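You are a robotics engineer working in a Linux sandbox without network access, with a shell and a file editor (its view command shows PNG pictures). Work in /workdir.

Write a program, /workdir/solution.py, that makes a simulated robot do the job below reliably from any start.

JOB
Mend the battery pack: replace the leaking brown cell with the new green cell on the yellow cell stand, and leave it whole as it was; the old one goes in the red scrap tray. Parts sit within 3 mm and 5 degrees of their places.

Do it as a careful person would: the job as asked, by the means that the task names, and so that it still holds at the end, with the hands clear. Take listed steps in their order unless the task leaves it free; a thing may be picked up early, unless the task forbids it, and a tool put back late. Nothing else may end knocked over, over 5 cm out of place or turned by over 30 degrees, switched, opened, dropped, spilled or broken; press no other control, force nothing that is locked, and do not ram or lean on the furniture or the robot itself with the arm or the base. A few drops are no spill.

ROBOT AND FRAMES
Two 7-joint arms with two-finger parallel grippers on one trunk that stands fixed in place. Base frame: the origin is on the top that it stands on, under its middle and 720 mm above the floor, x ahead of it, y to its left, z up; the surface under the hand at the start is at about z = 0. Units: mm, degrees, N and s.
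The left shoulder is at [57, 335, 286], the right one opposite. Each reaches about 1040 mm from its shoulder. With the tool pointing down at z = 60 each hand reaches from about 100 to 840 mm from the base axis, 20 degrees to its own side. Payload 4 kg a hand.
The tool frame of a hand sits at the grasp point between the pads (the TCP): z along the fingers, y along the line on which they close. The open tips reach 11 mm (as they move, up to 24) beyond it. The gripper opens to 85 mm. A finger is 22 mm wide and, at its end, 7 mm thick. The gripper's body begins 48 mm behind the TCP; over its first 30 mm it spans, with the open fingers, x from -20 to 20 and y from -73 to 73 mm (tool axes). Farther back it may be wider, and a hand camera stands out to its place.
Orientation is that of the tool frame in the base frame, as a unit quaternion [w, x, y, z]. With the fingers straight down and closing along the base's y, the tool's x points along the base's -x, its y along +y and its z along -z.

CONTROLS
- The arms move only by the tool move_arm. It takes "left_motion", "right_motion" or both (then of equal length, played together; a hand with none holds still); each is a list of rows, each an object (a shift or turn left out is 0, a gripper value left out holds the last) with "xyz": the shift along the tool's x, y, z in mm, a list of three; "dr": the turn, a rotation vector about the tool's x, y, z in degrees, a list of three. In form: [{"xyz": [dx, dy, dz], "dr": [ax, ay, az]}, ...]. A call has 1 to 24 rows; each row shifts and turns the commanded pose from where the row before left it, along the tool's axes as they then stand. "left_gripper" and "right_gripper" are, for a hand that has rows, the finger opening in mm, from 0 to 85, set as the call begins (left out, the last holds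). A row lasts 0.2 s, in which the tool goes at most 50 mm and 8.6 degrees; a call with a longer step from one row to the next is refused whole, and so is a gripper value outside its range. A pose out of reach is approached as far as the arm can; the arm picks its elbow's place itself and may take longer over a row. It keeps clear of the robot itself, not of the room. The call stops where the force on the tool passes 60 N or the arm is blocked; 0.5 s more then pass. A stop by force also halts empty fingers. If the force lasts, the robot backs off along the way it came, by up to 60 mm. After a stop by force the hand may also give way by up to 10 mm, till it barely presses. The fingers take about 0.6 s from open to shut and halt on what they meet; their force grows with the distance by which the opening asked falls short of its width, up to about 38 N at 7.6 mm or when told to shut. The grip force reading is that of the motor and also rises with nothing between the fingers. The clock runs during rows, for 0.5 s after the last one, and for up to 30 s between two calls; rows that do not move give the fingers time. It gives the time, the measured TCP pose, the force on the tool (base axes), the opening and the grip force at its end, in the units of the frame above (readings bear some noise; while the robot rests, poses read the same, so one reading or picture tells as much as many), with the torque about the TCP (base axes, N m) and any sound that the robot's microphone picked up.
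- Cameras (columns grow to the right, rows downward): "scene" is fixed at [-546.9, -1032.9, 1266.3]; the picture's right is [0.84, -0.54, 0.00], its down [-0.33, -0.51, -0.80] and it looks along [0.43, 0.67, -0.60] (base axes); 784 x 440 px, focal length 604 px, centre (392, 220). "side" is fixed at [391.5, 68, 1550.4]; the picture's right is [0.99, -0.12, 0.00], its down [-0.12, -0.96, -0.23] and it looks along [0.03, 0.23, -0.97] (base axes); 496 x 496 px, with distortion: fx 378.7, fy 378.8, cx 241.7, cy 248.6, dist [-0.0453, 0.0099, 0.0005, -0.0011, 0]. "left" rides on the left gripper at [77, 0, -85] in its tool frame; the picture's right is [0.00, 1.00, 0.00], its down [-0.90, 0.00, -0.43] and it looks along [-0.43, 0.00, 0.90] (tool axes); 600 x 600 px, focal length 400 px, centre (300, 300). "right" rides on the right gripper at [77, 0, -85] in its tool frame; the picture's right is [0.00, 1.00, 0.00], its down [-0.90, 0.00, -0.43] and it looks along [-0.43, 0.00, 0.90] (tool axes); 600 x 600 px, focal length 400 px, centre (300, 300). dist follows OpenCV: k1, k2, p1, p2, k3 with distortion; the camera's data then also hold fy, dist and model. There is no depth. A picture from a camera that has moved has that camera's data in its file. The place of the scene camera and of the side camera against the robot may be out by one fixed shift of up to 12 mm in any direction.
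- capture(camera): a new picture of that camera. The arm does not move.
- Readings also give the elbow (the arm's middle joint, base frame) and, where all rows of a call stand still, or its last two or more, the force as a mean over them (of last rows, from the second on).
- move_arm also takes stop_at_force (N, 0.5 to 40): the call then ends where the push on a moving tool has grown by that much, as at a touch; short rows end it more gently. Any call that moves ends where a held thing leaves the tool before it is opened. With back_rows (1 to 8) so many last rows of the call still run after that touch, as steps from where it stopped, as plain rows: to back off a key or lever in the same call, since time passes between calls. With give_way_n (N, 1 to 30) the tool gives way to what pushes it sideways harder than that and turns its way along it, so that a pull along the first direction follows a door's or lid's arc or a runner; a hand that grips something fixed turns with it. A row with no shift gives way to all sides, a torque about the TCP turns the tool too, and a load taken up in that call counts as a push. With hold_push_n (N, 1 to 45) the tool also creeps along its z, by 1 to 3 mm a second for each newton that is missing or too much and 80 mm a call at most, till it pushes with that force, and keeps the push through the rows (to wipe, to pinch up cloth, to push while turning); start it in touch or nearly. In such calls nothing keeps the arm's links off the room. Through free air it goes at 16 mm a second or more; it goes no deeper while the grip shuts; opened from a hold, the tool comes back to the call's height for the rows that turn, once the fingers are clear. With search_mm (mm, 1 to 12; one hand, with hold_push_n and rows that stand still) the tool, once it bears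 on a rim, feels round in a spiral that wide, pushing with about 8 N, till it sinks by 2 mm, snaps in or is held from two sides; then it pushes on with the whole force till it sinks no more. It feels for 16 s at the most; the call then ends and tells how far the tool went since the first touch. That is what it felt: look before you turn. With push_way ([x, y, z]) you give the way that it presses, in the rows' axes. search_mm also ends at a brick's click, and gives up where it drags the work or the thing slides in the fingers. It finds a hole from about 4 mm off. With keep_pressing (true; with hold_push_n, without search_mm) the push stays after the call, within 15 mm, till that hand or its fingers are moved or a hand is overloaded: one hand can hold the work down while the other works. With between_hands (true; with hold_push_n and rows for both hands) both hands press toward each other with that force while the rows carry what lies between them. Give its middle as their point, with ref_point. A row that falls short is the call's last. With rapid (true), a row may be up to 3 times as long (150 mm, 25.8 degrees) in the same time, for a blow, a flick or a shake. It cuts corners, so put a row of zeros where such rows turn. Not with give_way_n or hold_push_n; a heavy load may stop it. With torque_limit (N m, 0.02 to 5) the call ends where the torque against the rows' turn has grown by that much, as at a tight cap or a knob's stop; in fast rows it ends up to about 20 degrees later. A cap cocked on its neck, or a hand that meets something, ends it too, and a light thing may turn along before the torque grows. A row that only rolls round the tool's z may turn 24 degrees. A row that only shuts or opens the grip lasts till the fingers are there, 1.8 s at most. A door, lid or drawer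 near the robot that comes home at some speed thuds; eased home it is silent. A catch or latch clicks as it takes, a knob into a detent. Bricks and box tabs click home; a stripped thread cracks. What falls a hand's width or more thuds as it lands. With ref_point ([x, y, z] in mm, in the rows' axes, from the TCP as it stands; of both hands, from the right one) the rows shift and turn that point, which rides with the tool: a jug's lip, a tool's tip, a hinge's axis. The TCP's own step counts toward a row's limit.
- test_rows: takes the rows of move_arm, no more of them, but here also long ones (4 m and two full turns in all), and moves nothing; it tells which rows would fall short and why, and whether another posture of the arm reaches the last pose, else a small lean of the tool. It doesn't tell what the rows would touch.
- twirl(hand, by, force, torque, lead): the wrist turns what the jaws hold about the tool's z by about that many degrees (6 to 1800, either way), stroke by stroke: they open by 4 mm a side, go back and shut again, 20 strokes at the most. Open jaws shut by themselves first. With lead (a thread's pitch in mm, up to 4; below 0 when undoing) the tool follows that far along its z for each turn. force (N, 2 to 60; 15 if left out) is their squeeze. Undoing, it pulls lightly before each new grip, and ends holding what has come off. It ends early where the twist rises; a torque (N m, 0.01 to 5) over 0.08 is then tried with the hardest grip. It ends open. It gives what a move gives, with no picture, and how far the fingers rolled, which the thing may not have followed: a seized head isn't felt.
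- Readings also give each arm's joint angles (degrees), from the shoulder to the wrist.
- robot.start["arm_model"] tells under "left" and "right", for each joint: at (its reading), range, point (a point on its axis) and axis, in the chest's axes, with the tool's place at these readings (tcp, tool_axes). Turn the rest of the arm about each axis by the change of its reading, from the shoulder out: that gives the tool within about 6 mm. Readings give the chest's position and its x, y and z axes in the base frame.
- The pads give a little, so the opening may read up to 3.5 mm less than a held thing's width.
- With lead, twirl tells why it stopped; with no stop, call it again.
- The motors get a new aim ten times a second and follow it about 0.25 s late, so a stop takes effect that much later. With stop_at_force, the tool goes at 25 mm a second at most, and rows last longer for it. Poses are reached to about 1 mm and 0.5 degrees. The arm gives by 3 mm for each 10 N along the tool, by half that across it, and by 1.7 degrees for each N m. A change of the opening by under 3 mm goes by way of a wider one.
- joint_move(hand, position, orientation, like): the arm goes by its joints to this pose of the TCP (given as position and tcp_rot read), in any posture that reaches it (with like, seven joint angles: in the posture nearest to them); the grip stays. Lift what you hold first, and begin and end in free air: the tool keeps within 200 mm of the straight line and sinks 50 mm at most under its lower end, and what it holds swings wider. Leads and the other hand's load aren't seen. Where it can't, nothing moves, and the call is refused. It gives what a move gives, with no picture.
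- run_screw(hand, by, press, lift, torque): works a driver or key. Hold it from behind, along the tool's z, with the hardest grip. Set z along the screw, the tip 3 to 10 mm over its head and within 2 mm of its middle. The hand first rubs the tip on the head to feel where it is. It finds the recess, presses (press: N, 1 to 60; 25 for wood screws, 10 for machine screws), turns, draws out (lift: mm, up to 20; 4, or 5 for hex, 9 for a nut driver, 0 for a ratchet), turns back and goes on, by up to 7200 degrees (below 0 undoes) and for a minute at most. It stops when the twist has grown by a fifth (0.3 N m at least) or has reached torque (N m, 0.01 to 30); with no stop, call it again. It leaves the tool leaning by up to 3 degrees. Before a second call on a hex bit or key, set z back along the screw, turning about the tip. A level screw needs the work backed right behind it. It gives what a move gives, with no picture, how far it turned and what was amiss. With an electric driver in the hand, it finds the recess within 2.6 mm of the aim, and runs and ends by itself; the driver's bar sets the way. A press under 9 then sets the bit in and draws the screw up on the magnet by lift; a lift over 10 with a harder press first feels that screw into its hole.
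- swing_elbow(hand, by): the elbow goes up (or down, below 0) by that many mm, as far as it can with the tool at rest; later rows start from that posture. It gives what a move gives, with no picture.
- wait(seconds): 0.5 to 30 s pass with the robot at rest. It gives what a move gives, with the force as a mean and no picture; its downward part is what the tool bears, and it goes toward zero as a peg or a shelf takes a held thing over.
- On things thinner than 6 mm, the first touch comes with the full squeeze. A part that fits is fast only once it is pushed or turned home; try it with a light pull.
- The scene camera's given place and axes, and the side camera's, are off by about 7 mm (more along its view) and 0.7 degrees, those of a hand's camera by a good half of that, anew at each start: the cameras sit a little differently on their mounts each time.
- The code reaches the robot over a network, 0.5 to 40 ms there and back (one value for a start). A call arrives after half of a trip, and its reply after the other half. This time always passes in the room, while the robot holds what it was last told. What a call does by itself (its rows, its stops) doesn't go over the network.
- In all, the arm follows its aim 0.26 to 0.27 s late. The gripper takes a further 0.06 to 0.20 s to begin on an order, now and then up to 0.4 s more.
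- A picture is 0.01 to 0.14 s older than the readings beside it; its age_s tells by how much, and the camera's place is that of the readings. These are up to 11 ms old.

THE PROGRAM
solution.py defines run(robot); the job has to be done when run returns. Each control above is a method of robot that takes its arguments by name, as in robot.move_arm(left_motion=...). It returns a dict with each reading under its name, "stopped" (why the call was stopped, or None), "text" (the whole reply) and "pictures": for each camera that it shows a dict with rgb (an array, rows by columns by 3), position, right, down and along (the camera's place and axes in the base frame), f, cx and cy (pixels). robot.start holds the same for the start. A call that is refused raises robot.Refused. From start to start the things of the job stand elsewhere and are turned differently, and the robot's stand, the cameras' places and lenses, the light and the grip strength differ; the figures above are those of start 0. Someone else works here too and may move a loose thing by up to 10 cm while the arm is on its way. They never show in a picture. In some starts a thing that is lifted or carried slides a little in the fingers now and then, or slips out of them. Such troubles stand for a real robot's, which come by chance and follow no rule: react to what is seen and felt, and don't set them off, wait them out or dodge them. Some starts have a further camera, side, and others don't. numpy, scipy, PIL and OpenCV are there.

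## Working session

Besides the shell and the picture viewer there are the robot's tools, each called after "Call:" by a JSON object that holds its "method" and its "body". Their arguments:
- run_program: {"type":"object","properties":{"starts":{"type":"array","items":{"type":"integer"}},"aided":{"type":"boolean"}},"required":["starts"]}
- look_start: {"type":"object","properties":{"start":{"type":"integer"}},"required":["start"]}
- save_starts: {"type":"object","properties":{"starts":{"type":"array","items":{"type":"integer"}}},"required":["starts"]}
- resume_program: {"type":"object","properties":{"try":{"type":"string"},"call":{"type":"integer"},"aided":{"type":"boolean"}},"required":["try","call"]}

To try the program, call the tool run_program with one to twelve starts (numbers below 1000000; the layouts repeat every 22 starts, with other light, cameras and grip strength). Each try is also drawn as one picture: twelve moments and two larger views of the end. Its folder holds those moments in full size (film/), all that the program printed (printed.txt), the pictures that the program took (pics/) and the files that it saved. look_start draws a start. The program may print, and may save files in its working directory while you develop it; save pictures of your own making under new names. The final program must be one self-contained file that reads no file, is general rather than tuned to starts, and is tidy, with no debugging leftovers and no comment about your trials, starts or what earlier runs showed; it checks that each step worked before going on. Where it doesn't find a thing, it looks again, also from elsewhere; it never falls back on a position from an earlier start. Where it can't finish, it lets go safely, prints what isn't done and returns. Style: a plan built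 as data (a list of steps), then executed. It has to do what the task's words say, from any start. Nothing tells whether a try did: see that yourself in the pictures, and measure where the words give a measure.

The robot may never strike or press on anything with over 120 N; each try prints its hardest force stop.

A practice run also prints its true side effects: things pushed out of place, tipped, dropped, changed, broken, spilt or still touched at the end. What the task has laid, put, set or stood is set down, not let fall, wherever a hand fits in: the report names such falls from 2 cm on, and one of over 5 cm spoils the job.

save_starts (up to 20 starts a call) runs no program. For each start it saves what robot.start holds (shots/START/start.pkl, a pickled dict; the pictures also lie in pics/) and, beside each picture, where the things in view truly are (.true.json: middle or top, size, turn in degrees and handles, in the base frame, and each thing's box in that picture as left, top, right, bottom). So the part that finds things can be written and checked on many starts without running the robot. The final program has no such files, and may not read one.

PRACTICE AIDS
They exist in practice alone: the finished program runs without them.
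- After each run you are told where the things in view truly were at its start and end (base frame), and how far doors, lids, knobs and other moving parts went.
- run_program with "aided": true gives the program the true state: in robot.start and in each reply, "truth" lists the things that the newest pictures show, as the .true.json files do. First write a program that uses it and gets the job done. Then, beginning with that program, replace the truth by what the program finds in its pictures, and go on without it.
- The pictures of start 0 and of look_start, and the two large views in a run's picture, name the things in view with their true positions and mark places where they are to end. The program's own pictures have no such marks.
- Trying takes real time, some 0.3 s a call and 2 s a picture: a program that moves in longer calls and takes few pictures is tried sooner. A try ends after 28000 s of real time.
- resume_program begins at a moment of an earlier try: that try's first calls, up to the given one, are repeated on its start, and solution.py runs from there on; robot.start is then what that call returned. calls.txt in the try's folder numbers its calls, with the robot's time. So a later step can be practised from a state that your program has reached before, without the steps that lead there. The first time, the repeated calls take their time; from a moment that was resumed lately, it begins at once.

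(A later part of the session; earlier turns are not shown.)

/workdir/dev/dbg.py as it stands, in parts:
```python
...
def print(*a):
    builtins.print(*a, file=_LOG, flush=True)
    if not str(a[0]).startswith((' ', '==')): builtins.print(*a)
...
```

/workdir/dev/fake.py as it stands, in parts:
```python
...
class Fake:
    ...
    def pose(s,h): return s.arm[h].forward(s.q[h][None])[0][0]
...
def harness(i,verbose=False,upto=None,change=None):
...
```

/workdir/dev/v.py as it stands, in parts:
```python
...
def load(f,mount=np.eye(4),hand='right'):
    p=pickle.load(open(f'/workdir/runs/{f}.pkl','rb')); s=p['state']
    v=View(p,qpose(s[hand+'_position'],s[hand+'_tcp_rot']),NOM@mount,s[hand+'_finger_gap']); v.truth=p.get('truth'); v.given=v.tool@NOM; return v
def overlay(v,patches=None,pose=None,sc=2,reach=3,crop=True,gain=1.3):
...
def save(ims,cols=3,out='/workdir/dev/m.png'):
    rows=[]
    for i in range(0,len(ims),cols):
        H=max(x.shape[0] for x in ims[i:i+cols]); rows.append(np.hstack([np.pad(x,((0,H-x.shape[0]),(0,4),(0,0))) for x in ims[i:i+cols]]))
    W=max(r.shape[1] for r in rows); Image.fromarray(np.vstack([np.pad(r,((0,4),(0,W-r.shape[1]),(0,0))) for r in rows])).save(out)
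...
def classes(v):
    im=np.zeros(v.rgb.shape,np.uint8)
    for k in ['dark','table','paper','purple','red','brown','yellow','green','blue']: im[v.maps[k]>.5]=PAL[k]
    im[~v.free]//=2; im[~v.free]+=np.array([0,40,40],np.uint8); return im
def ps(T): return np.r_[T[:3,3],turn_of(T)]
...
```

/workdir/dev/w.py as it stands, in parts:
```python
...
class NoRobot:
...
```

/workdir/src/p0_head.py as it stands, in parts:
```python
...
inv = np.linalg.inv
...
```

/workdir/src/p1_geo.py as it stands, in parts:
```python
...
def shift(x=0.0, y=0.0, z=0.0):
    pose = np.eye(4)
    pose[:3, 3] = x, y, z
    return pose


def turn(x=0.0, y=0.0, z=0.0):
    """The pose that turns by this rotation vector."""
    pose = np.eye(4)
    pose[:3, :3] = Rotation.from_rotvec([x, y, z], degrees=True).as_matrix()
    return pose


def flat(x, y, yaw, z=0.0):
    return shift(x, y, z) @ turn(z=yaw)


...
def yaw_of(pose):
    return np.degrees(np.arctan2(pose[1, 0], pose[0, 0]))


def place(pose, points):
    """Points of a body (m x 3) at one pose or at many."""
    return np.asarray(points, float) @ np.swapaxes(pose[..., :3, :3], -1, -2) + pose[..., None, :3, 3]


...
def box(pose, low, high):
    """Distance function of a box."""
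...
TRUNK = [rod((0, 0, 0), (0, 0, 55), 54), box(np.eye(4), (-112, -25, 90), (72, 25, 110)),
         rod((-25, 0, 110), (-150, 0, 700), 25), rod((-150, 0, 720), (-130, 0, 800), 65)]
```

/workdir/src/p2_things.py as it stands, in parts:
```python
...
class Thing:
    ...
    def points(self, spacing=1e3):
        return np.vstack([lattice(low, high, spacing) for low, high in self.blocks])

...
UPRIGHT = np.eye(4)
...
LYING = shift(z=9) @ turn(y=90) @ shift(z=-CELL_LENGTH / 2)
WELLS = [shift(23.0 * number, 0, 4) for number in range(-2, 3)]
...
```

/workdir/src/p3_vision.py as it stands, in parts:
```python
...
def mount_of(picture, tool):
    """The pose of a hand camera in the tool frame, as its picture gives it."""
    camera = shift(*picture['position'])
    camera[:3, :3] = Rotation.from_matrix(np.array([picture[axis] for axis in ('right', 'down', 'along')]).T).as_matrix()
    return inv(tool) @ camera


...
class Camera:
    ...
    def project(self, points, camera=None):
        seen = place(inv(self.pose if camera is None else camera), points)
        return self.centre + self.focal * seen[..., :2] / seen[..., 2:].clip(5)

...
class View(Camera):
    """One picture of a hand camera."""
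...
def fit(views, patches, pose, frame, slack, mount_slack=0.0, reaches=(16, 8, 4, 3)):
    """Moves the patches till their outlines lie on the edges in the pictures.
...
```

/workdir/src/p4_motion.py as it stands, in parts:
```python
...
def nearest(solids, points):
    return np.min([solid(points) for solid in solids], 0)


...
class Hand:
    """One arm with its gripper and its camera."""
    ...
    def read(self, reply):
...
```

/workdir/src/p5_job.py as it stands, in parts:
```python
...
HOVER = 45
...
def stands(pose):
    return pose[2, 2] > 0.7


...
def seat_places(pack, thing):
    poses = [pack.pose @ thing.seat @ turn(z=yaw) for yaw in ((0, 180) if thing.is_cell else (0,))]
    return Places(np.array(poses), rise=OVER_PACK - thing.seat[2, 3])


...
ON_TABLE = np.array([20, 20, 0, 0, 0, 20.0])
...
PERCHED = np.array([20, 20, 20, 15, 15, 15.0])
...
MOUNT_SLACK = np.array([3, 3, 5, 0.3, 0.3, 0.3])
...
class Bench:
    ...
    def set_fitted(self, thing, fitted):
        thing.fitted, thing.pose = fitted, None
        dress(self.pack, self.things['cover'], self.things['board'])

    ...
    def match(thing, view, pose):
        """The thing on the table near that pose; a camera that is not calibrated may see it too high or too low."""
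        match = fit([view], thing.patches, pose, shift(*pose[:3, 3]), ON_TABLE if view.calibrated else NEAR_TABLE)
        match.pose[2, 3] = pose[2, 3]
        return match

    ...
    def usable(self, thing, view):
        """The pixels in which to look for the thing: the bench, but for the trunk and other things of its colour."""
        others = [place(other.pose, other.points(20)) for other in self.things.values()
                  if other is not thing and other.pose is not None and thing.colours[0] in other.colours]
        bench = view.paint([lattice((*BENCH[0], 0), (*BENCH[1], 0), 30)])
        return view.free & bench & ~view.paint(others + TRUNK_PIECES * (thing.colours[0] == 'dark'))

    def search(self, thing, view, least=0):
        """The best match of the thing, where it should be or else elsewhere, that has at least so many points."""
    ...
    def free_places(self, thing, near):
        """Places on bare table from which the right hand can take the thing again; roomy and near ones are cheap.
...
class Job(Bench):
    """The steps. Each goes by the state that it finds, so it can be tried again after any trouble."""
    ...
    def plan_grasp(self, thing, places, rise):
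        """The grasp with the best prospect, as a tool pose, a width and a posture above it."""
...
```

```bash
cd /workdir; cat runs/034_start58/pics/218_right.json | cut -c1-600; cat >> dev/w.py <<'E'
def raw(d,n,gap,mount=None):
    def pic(n):
        f=glob.glob(f'/workdir/runs/{d}/pics/{n:03d}_right.png')[0]; p=json.load(open(f[:-3]+'json')); p['rgb']=np.array(Image.open(f).convert('RGB')); return p
    st=NoRobot(0).start; nominal=Hand(NoRobot(0),'right',None).mount
    p=pic(n); tool=mount_of(p,np.eye(4))@inv(nominal)
    return View(p,tool,nominal if mount is None else nominal@mount,gap)
E
cat > dev/t.py <<'E'
exec(open('/workdir/dev/w.py').read())
d='034_start58'; j=Job(NoRobot())
V=[raw(d,n,85) for n in (15,18,21,24,26)]
P=flat(108,111,-78)
for v in V: print(j.match(j.pack,v,P).share)
m=fit(V,j.pack.patches,P,P,ON_TABLE,MOUNT_SLACK,(32,20,12,6,4,3)); print(m.share,ps(m.pose),ps(m.mount))
pickle.dump(m.mount,open('dev/m58.pkl','wb'))
T=j.things; j.set_fitted(T['cover'],False); j.pack.pose=j.pack.last_pose=flat(106,112,-80)
T['leaflet'].pose=flat(311,147,-7)@shift(x=-95.5)@turn(y=28.8); T['tray'].pose=flat(60,-170,-90); T['stand'].pose=flat(180,-125,0); T['new cell'].fitted=True
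c=T['cover']; ims=[]
for n in (213,215,218,223,225,227,229,233,236,238):
    v=raw(d,n,0,m.mount); c.pose=None; c.last_pose=flat(200,50,-80,100); t=time.time()
    s=j.search(c,v); print(n,s and (round(s.share,2),s.count,place(s.pose,[(0,0,31)])[0],np.degrees(np.arccos(s.pose[2,2])).round(),yaw_of(s.pose).round()),round(time.time()-t,1))
    u=j.usable(c,v); im=overlay(v,c.patches if s else None,s and s.pose,sc=1,crop=False); im[~u]//=2; ims.append(im)
save(ims[:9])
E
python3 dev/t.py
```

```text
{"position": [32.8, 108.6, 194.1], "right": [0.3431, 0.9393, 0.0031], "down": [0.5962, -0.2204, 0.772], "along": [0.7259, -0.2629, -0.6357], "f": 399.8, "cx": 300.0, "cy": 300.0, "age_s": 0.018}
0.9317147192716236
0.7901591895803184
0.8878048780487805
0.9804241435562806
0.827538247566064
0.8616504854368932 [106.5 111.8   0.    0.    0.  -78.3] [-4.  -0.9  0.  -0.1 -0.4  0.2]
213 None 0.7
215 (np.float64(0.89), np.int64(142), array([174.3,  50.4,  20.8]), np.float64(90.0), np.float64(-93.0)) 0.3
218 None 0.6
223 None 0.5
225 None 0.9
227 (np.float64(0.75), np.int64(93), array([172.5,  49.2,  26.7]), np.float64(93.0), np.float64(-94.0)) 1.1
229 None 1.0
233 None 0.5
236 (np.float64(0.72), np.int64(127), array([176.4,  43.5,  20.8]), np.float64(90.0), np.float64(-92.0)) 0.5
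238 (np.float64(0.8), np.int64(144), array([172. ,  48.9,  28.6]), np.float64(92.0), np.float64(-94.0)) 0.8
```

View /workdir/dev/m.png

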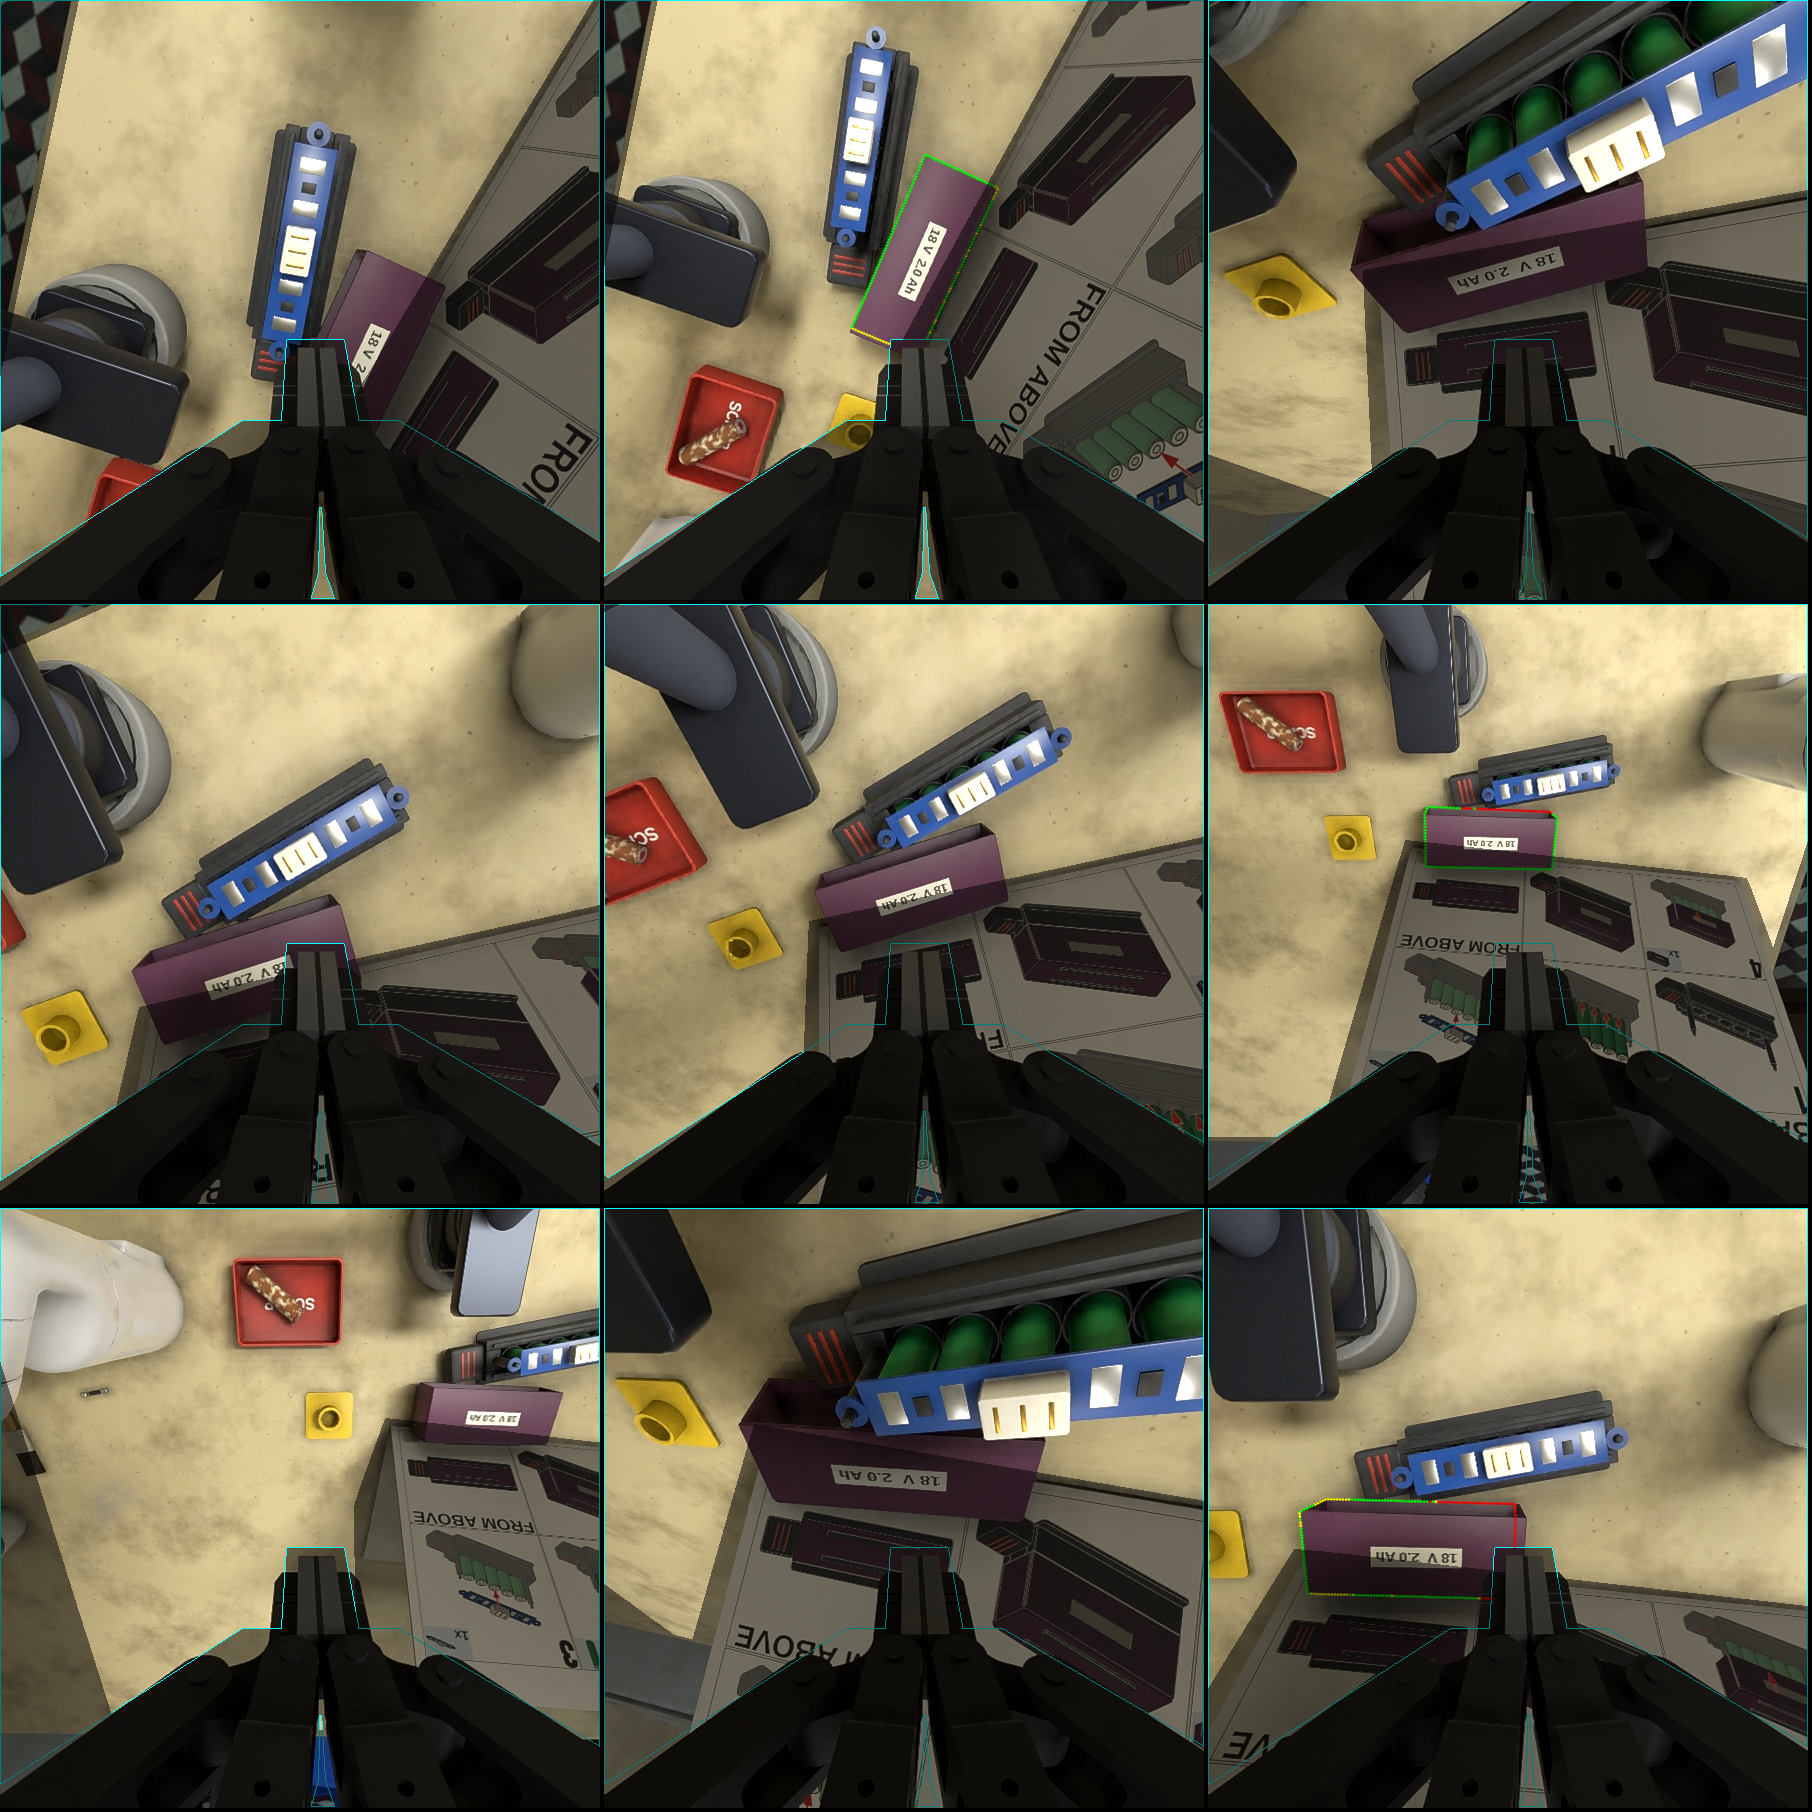

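```bash
cd /workdir; cat > dev/mc.py <<'E'
exec(open('/workdir/dev/fake.py').read().split("if __name__")[0])
import builtins,copy
def landing(j,t,rng,park):
    others=[box(o.pose,*b) for o in j.things.values() if o.pose is not None and o is not t for b in (o.blocks if o.name!='leaflet' else [((-1,-211,0),(170,211,303))])]+TRUNK[:1]
    while True:
        u=rng.random()
        if t.is_cell: kind,rest='lying',LYING@turn(z=0)
        elif t.name=='cover': kind,rest=('up',UPRIGHT) if u<.45 else ('side',shift(z=20.8)@turn(x=90)@shift(z=-30)) if u<.9 else ('down',t.flip)
        else: kind,rest=('up',UPRIGHT) if u<.55 else ('down',t.flip) if u<.85 else ('side',shift(z=12)@turn(x=108))
        s=0 if rng.random()<.45 else rng.random()
        c=j.pack.pose[:2,3]*(1-s)+park*s+rng.normal(0,45 if t.is_cell else 30,2)
        yaw=rng.uniform(0,360) if t.is_cell or s>.3 else yaw_of(j.pack.pose)+rng.normal(0,20)+180*rng.integers(2)
        a=rng.uniform(0,2*np.pi); 
        for r in range(0,70,2):
            P=flat(*(c+r*np.array([np.cos(a),np.sin(a)])),yaw)@rest
            if nearest(others,place(P,t.points(6))).min()>0.5: return kind,P
if __name__=='__main__':
  for i in map(int,sys.argv[2:]):
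    j=harness(i,upto=6); rng=np.random.default_rng(i); out=[]
    for name in ('cover','board','new cell'):
        t=j.things[name]; home=t.pose.copy()
        if name=='new cell': j.things['old cell'].seat=t.seat=WELLS[3]
        for k in range(int(sys.argv[1])):
            kind,t.pose=landing(j,t,rng,home[:2,3]); t0=time.time()
            try:
                j.plan_grasp(t,seat_places(j.pack,t) if stands(t.pose) else j.free_places(t,t.pose) if t.is_cell else None,HOVER); ok='ok'
            except Trouble as e: ok='NO'
            rel=inv(j.pack.pose)@t.pose; m=place(t.pose,t.points()).mean(0)
            builtins.print('MC',i,name.split()[-1],kind,ok,m[:2],place(inv(j.pack.pose),[m])[0,:2],round(time.time()-t0,1),flush=True)
        t.pose=home
E
(python3 dev/mc.py 6 0 2 4 6 8 10 12 14 16 18 20 > dev/fa.txt 2>&1 & python3 dev/mc.py 6 1 3 5 7 9 11 13 15 17 19 21 > dev/fb.txt 2>&1; wait); cat dev/fa.txt dev/fb.txt | grep ^MC | awk '{print $3,$4,$5}' | sort | uniq -c; grep -h -A5 Traceback dev/f[ab].txt | head
```

```text
     27 board down NO
     18 board down ok
      4 board side NO
     16 board side ok
     23 board up NO
     44 board up ok
     33 cell lying NO
     99 cell lying ok
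      3 cover down NO
     16 cover down ok
     43 cover side ok
      9 cover up NO
     61 cover up ok
```

```bash
cd /workdir; cat dev/fa.txt dev/fb.txt | grep "^MC.* NO" | cut -d' ' -f2- | sort -k2,3 -s | cut -c1-70 | column -c 200
```

```text
bash: column: command not found
```

```bash
cd /workdir; cat dev/fa.txt dev/fb.txt | grep "^MC.* NO" | sed 's/ NO//; s/\.\]/]/g; s/\. / /g; s/  */ /g; s/\[ /[/g' | cut -d' ' -f2- | sort -k2,3 -s | sed 's/ [0-9.]*$//' | paste - - - -
```

```text
0 board down [101 26] [52 -41]	0 board down [99 101] [-19 -64]	0 board down [179 159] [-97 -2]	2 board down [151 243] [-89 78]
2 board down [193 164] [-4 52]	4 board down [140 265] [27 57]	6 board down [187 213] [82 42]	8 board down [191 113] [13 71]
12 board down [97 122] [-9 -47]	14 board down [154 89] [31 41]	16 board down [69 194] [45 -39]	16 board down [99 109] [24 49]
18 board down [179 39] [37 39]	20 board down [183 117] [31 38]	20 board down [202 156] [-5 62]	5 board down [81 97] [-37 -38]
5 board down [79 45] [15 -43]	7 board down [137 165] [-15 -55]	7 board down [127 151] [-0 -64]	9 board down [151 113] [36 -44]
15 board down [59 275] [-119 4]	15 board down [152 158] [25 -39]	15 board down [82 178] [-44 -62]	15 board down [73 177] [-51 -68]
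17 board down [85 159] [30 -40]	17 board down [175 153] [6 47]	21 board down [159 188] [4 -39]	4 board side [80 263] [-30 40]
7 board side [138 165] [-15 -55]	11 board side [162 75] [-11 -42]	21 board side [241 212] [-26 41]	0 board up [195 24] [29 50]
2 board up [182 181] [-23 55]	2 board up [175 318] [-125 148]	8 board up [191 93] [26 57]	10 board up [162 160] [3 48]
14 board up [32 64] [30 -84]	16 board up [140 256] [-31 -93]	18 board up [196 28] [55 46]	1 board up [90 87] [-37 -59]
3 board up [111 163] [22 -63]	3 board up [226 163] [26 51]	3 board up [115 191] [-6 -58]	5 board up [71 67] [-8 -50]
5 board up [168 95] [-32 49]	7 board up [241 167] [-30 47]	9 board up [254 134] [101 38]	11 board up [171 137] [-74 -42]
11 board up [259 98] [-49 51]	11 board up [258 65] [-16 55]	13 board up [229 61] [-56 44]	13 board up [58 78] [31 -105]
19 board up [153 96] [-41 -52]	21 board up [118 44] [151 -70]	0 cell lying [88 -0] [81 -46]	0 cell lying [76 57] [30 -74]
2 cell lying [116 109] [-19 -42]	4 cell lying [89 -87] [69 -297]	6 cell lying [71 -37] [59 -233]	8 cell lying [101 29] [9 -52]
8 cell lying [120 20] [28 -45]	8 cell lying [55 238] [-172 63]	10 cell lying [73 188] [36 -39]	10 cell lying [118 247] [-38 -40]
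12 cell lying [198 181] [-36 67]	12 cell lying [118 34] [81 -53]	14 cell lying [146 -4] [120 13]	14 cell lying [181 82] [43 65]
14 cell lying [171 -57] [177 27]	16 cell lying [88 199] [26 -41]	16 cell lying [121 220] [-9 -60]	20 cell lying [128 28] [112 -27]
20 cell lying [144 232] [-88 14]	1 cell lying [66 36] [19 -63]	5 cell lying [72 77] [-18 -48]	5 cell lying [169 -13] [76 46]
5 cell lying [58 68] [-9 -62]	7 cell lying [240 116] [21 53]	9 cell lying [245 146] [86 42]	9 cell lying [259 77] [142 -2]
11 cell lying [127 -22] [90 -60]	13 cell lying [225 18] [-19 65]	13 cell lying [120 51] [16 -39]	13 cell lying [232 63] [-59 45]
13 cell lying [233 111] [-98 17]	15 cell lying [117 278] [-73 40]	17 cell lying [108 279] [-91 -57]	16 cover down [80 105] [42 52]
5 cover down [177 59] [4 56]	11 cover down [256 67] [-18 53]	4 cover up [89 274] [-24 52]	6 cover up [50 276] [-67 54]
8 cover up [177 103] [10 53]	20 cover up [93 106] [31 -53]	5 cover up [175 81] [-18 54]	9 cover up [167 230] [-27 55]
11 cover up [250 25] [25 54]	17 cover up [95 230] [-41 -53]	21 cover up [143 176] [17 -54]	
```

```bash
cd /workdir; cat > dev/s58.py <<'E'
exec(open('/workdir/dev/w.py').read())
d='034_start58'; j=Job(NoRobot()); M=pickle.load(open('dev/m58.pkl','rb'))
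T=j.things; j.set_fitted(T['cover'],False); j.pack.pose=j.pack.last_pose=flat(106,112,-80)
T['leaflet'].pose=flat(311,147,-7)@shift(x=-95.5)@turn(y=28.8); T['tray'].pose=flat(60,-170,-90); T['stand'].pose=flat(180,-125,0); T['new cell'].fitted=True
c=T['cover']
def show(s): return s and (round(float(s.share),2),int(s.count),place(s.pose,[(0,0,30)])[0],s.pose[:3,2].round(2).tolist(),round(yaw_of(s.pose)))
E
cat > dev/t.py <<'E'
exec(open('/workdir/dev/s58.py').read())
V={n:raw(d,n,0,M) for n in (213,215,218,223,225,227,229,233,236,238)}
c.last_pose=flat(200,50,-80,100)
s=j.search(c,V[227]); P=s.pose
m=fit([V[n] for n in (215,225,227,229,238)],c.patches,P,shift(*P[:3,3]),PERCHED); print(show(m)); P=m.pose; pickle.dump(P,open('dev/p58.pkl','wb'))
ims=[]
for n in (215,223,225,229,236,238):
    v=V[n]; m=fit([v],c.patches,P,shift(*P[:3,3]),PERCHED/100); print(n,show(m)); ims.append(overlay(v,c.patches,P,sc=2)); 
    cl=classes(v); x=v.project(place(P,c.points())); lo=(x.min(0)-15).clip(0).astype(int); hi=(x.max(0)+15).astype(int); ims.append(cv2.resize(cl[lo[1]:hi[1],lo[0]:hi[0]],None,fx=2,fy=2))
save(ims,4)
E
python3 dev/t.py
```

```text
(0.72, 626, array([173.3,  49. ,  26.4]), [-1.0, 0.06, -0.02], -93)
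215 (0.99, 159, array([173.3,  49. ,  26.5]), [-1.0, 0.06, -0.02], -93)
223 (0.49, 132, array([173.3,  49. ,  26.4]), [-1.0, 0.06, -0.02], -93)
225 (0.6, 136, array([173. ,  49. ,  26.2]), [-1.0, 0.06, -0.02], -93)
229 (0.64, 84, array([173.5,  49.1,  26.4]), [-1.0, 0.06, -0.02], -93)
236 (0.51, 119, array([172.9,  48.7,  26.3]), [-1.0, 0.06, -0.02], -93)
238 (0.86, 151, array([173.4,  48.9,  26.6]), [-1.0, 0.06, -0.02], -93)
```

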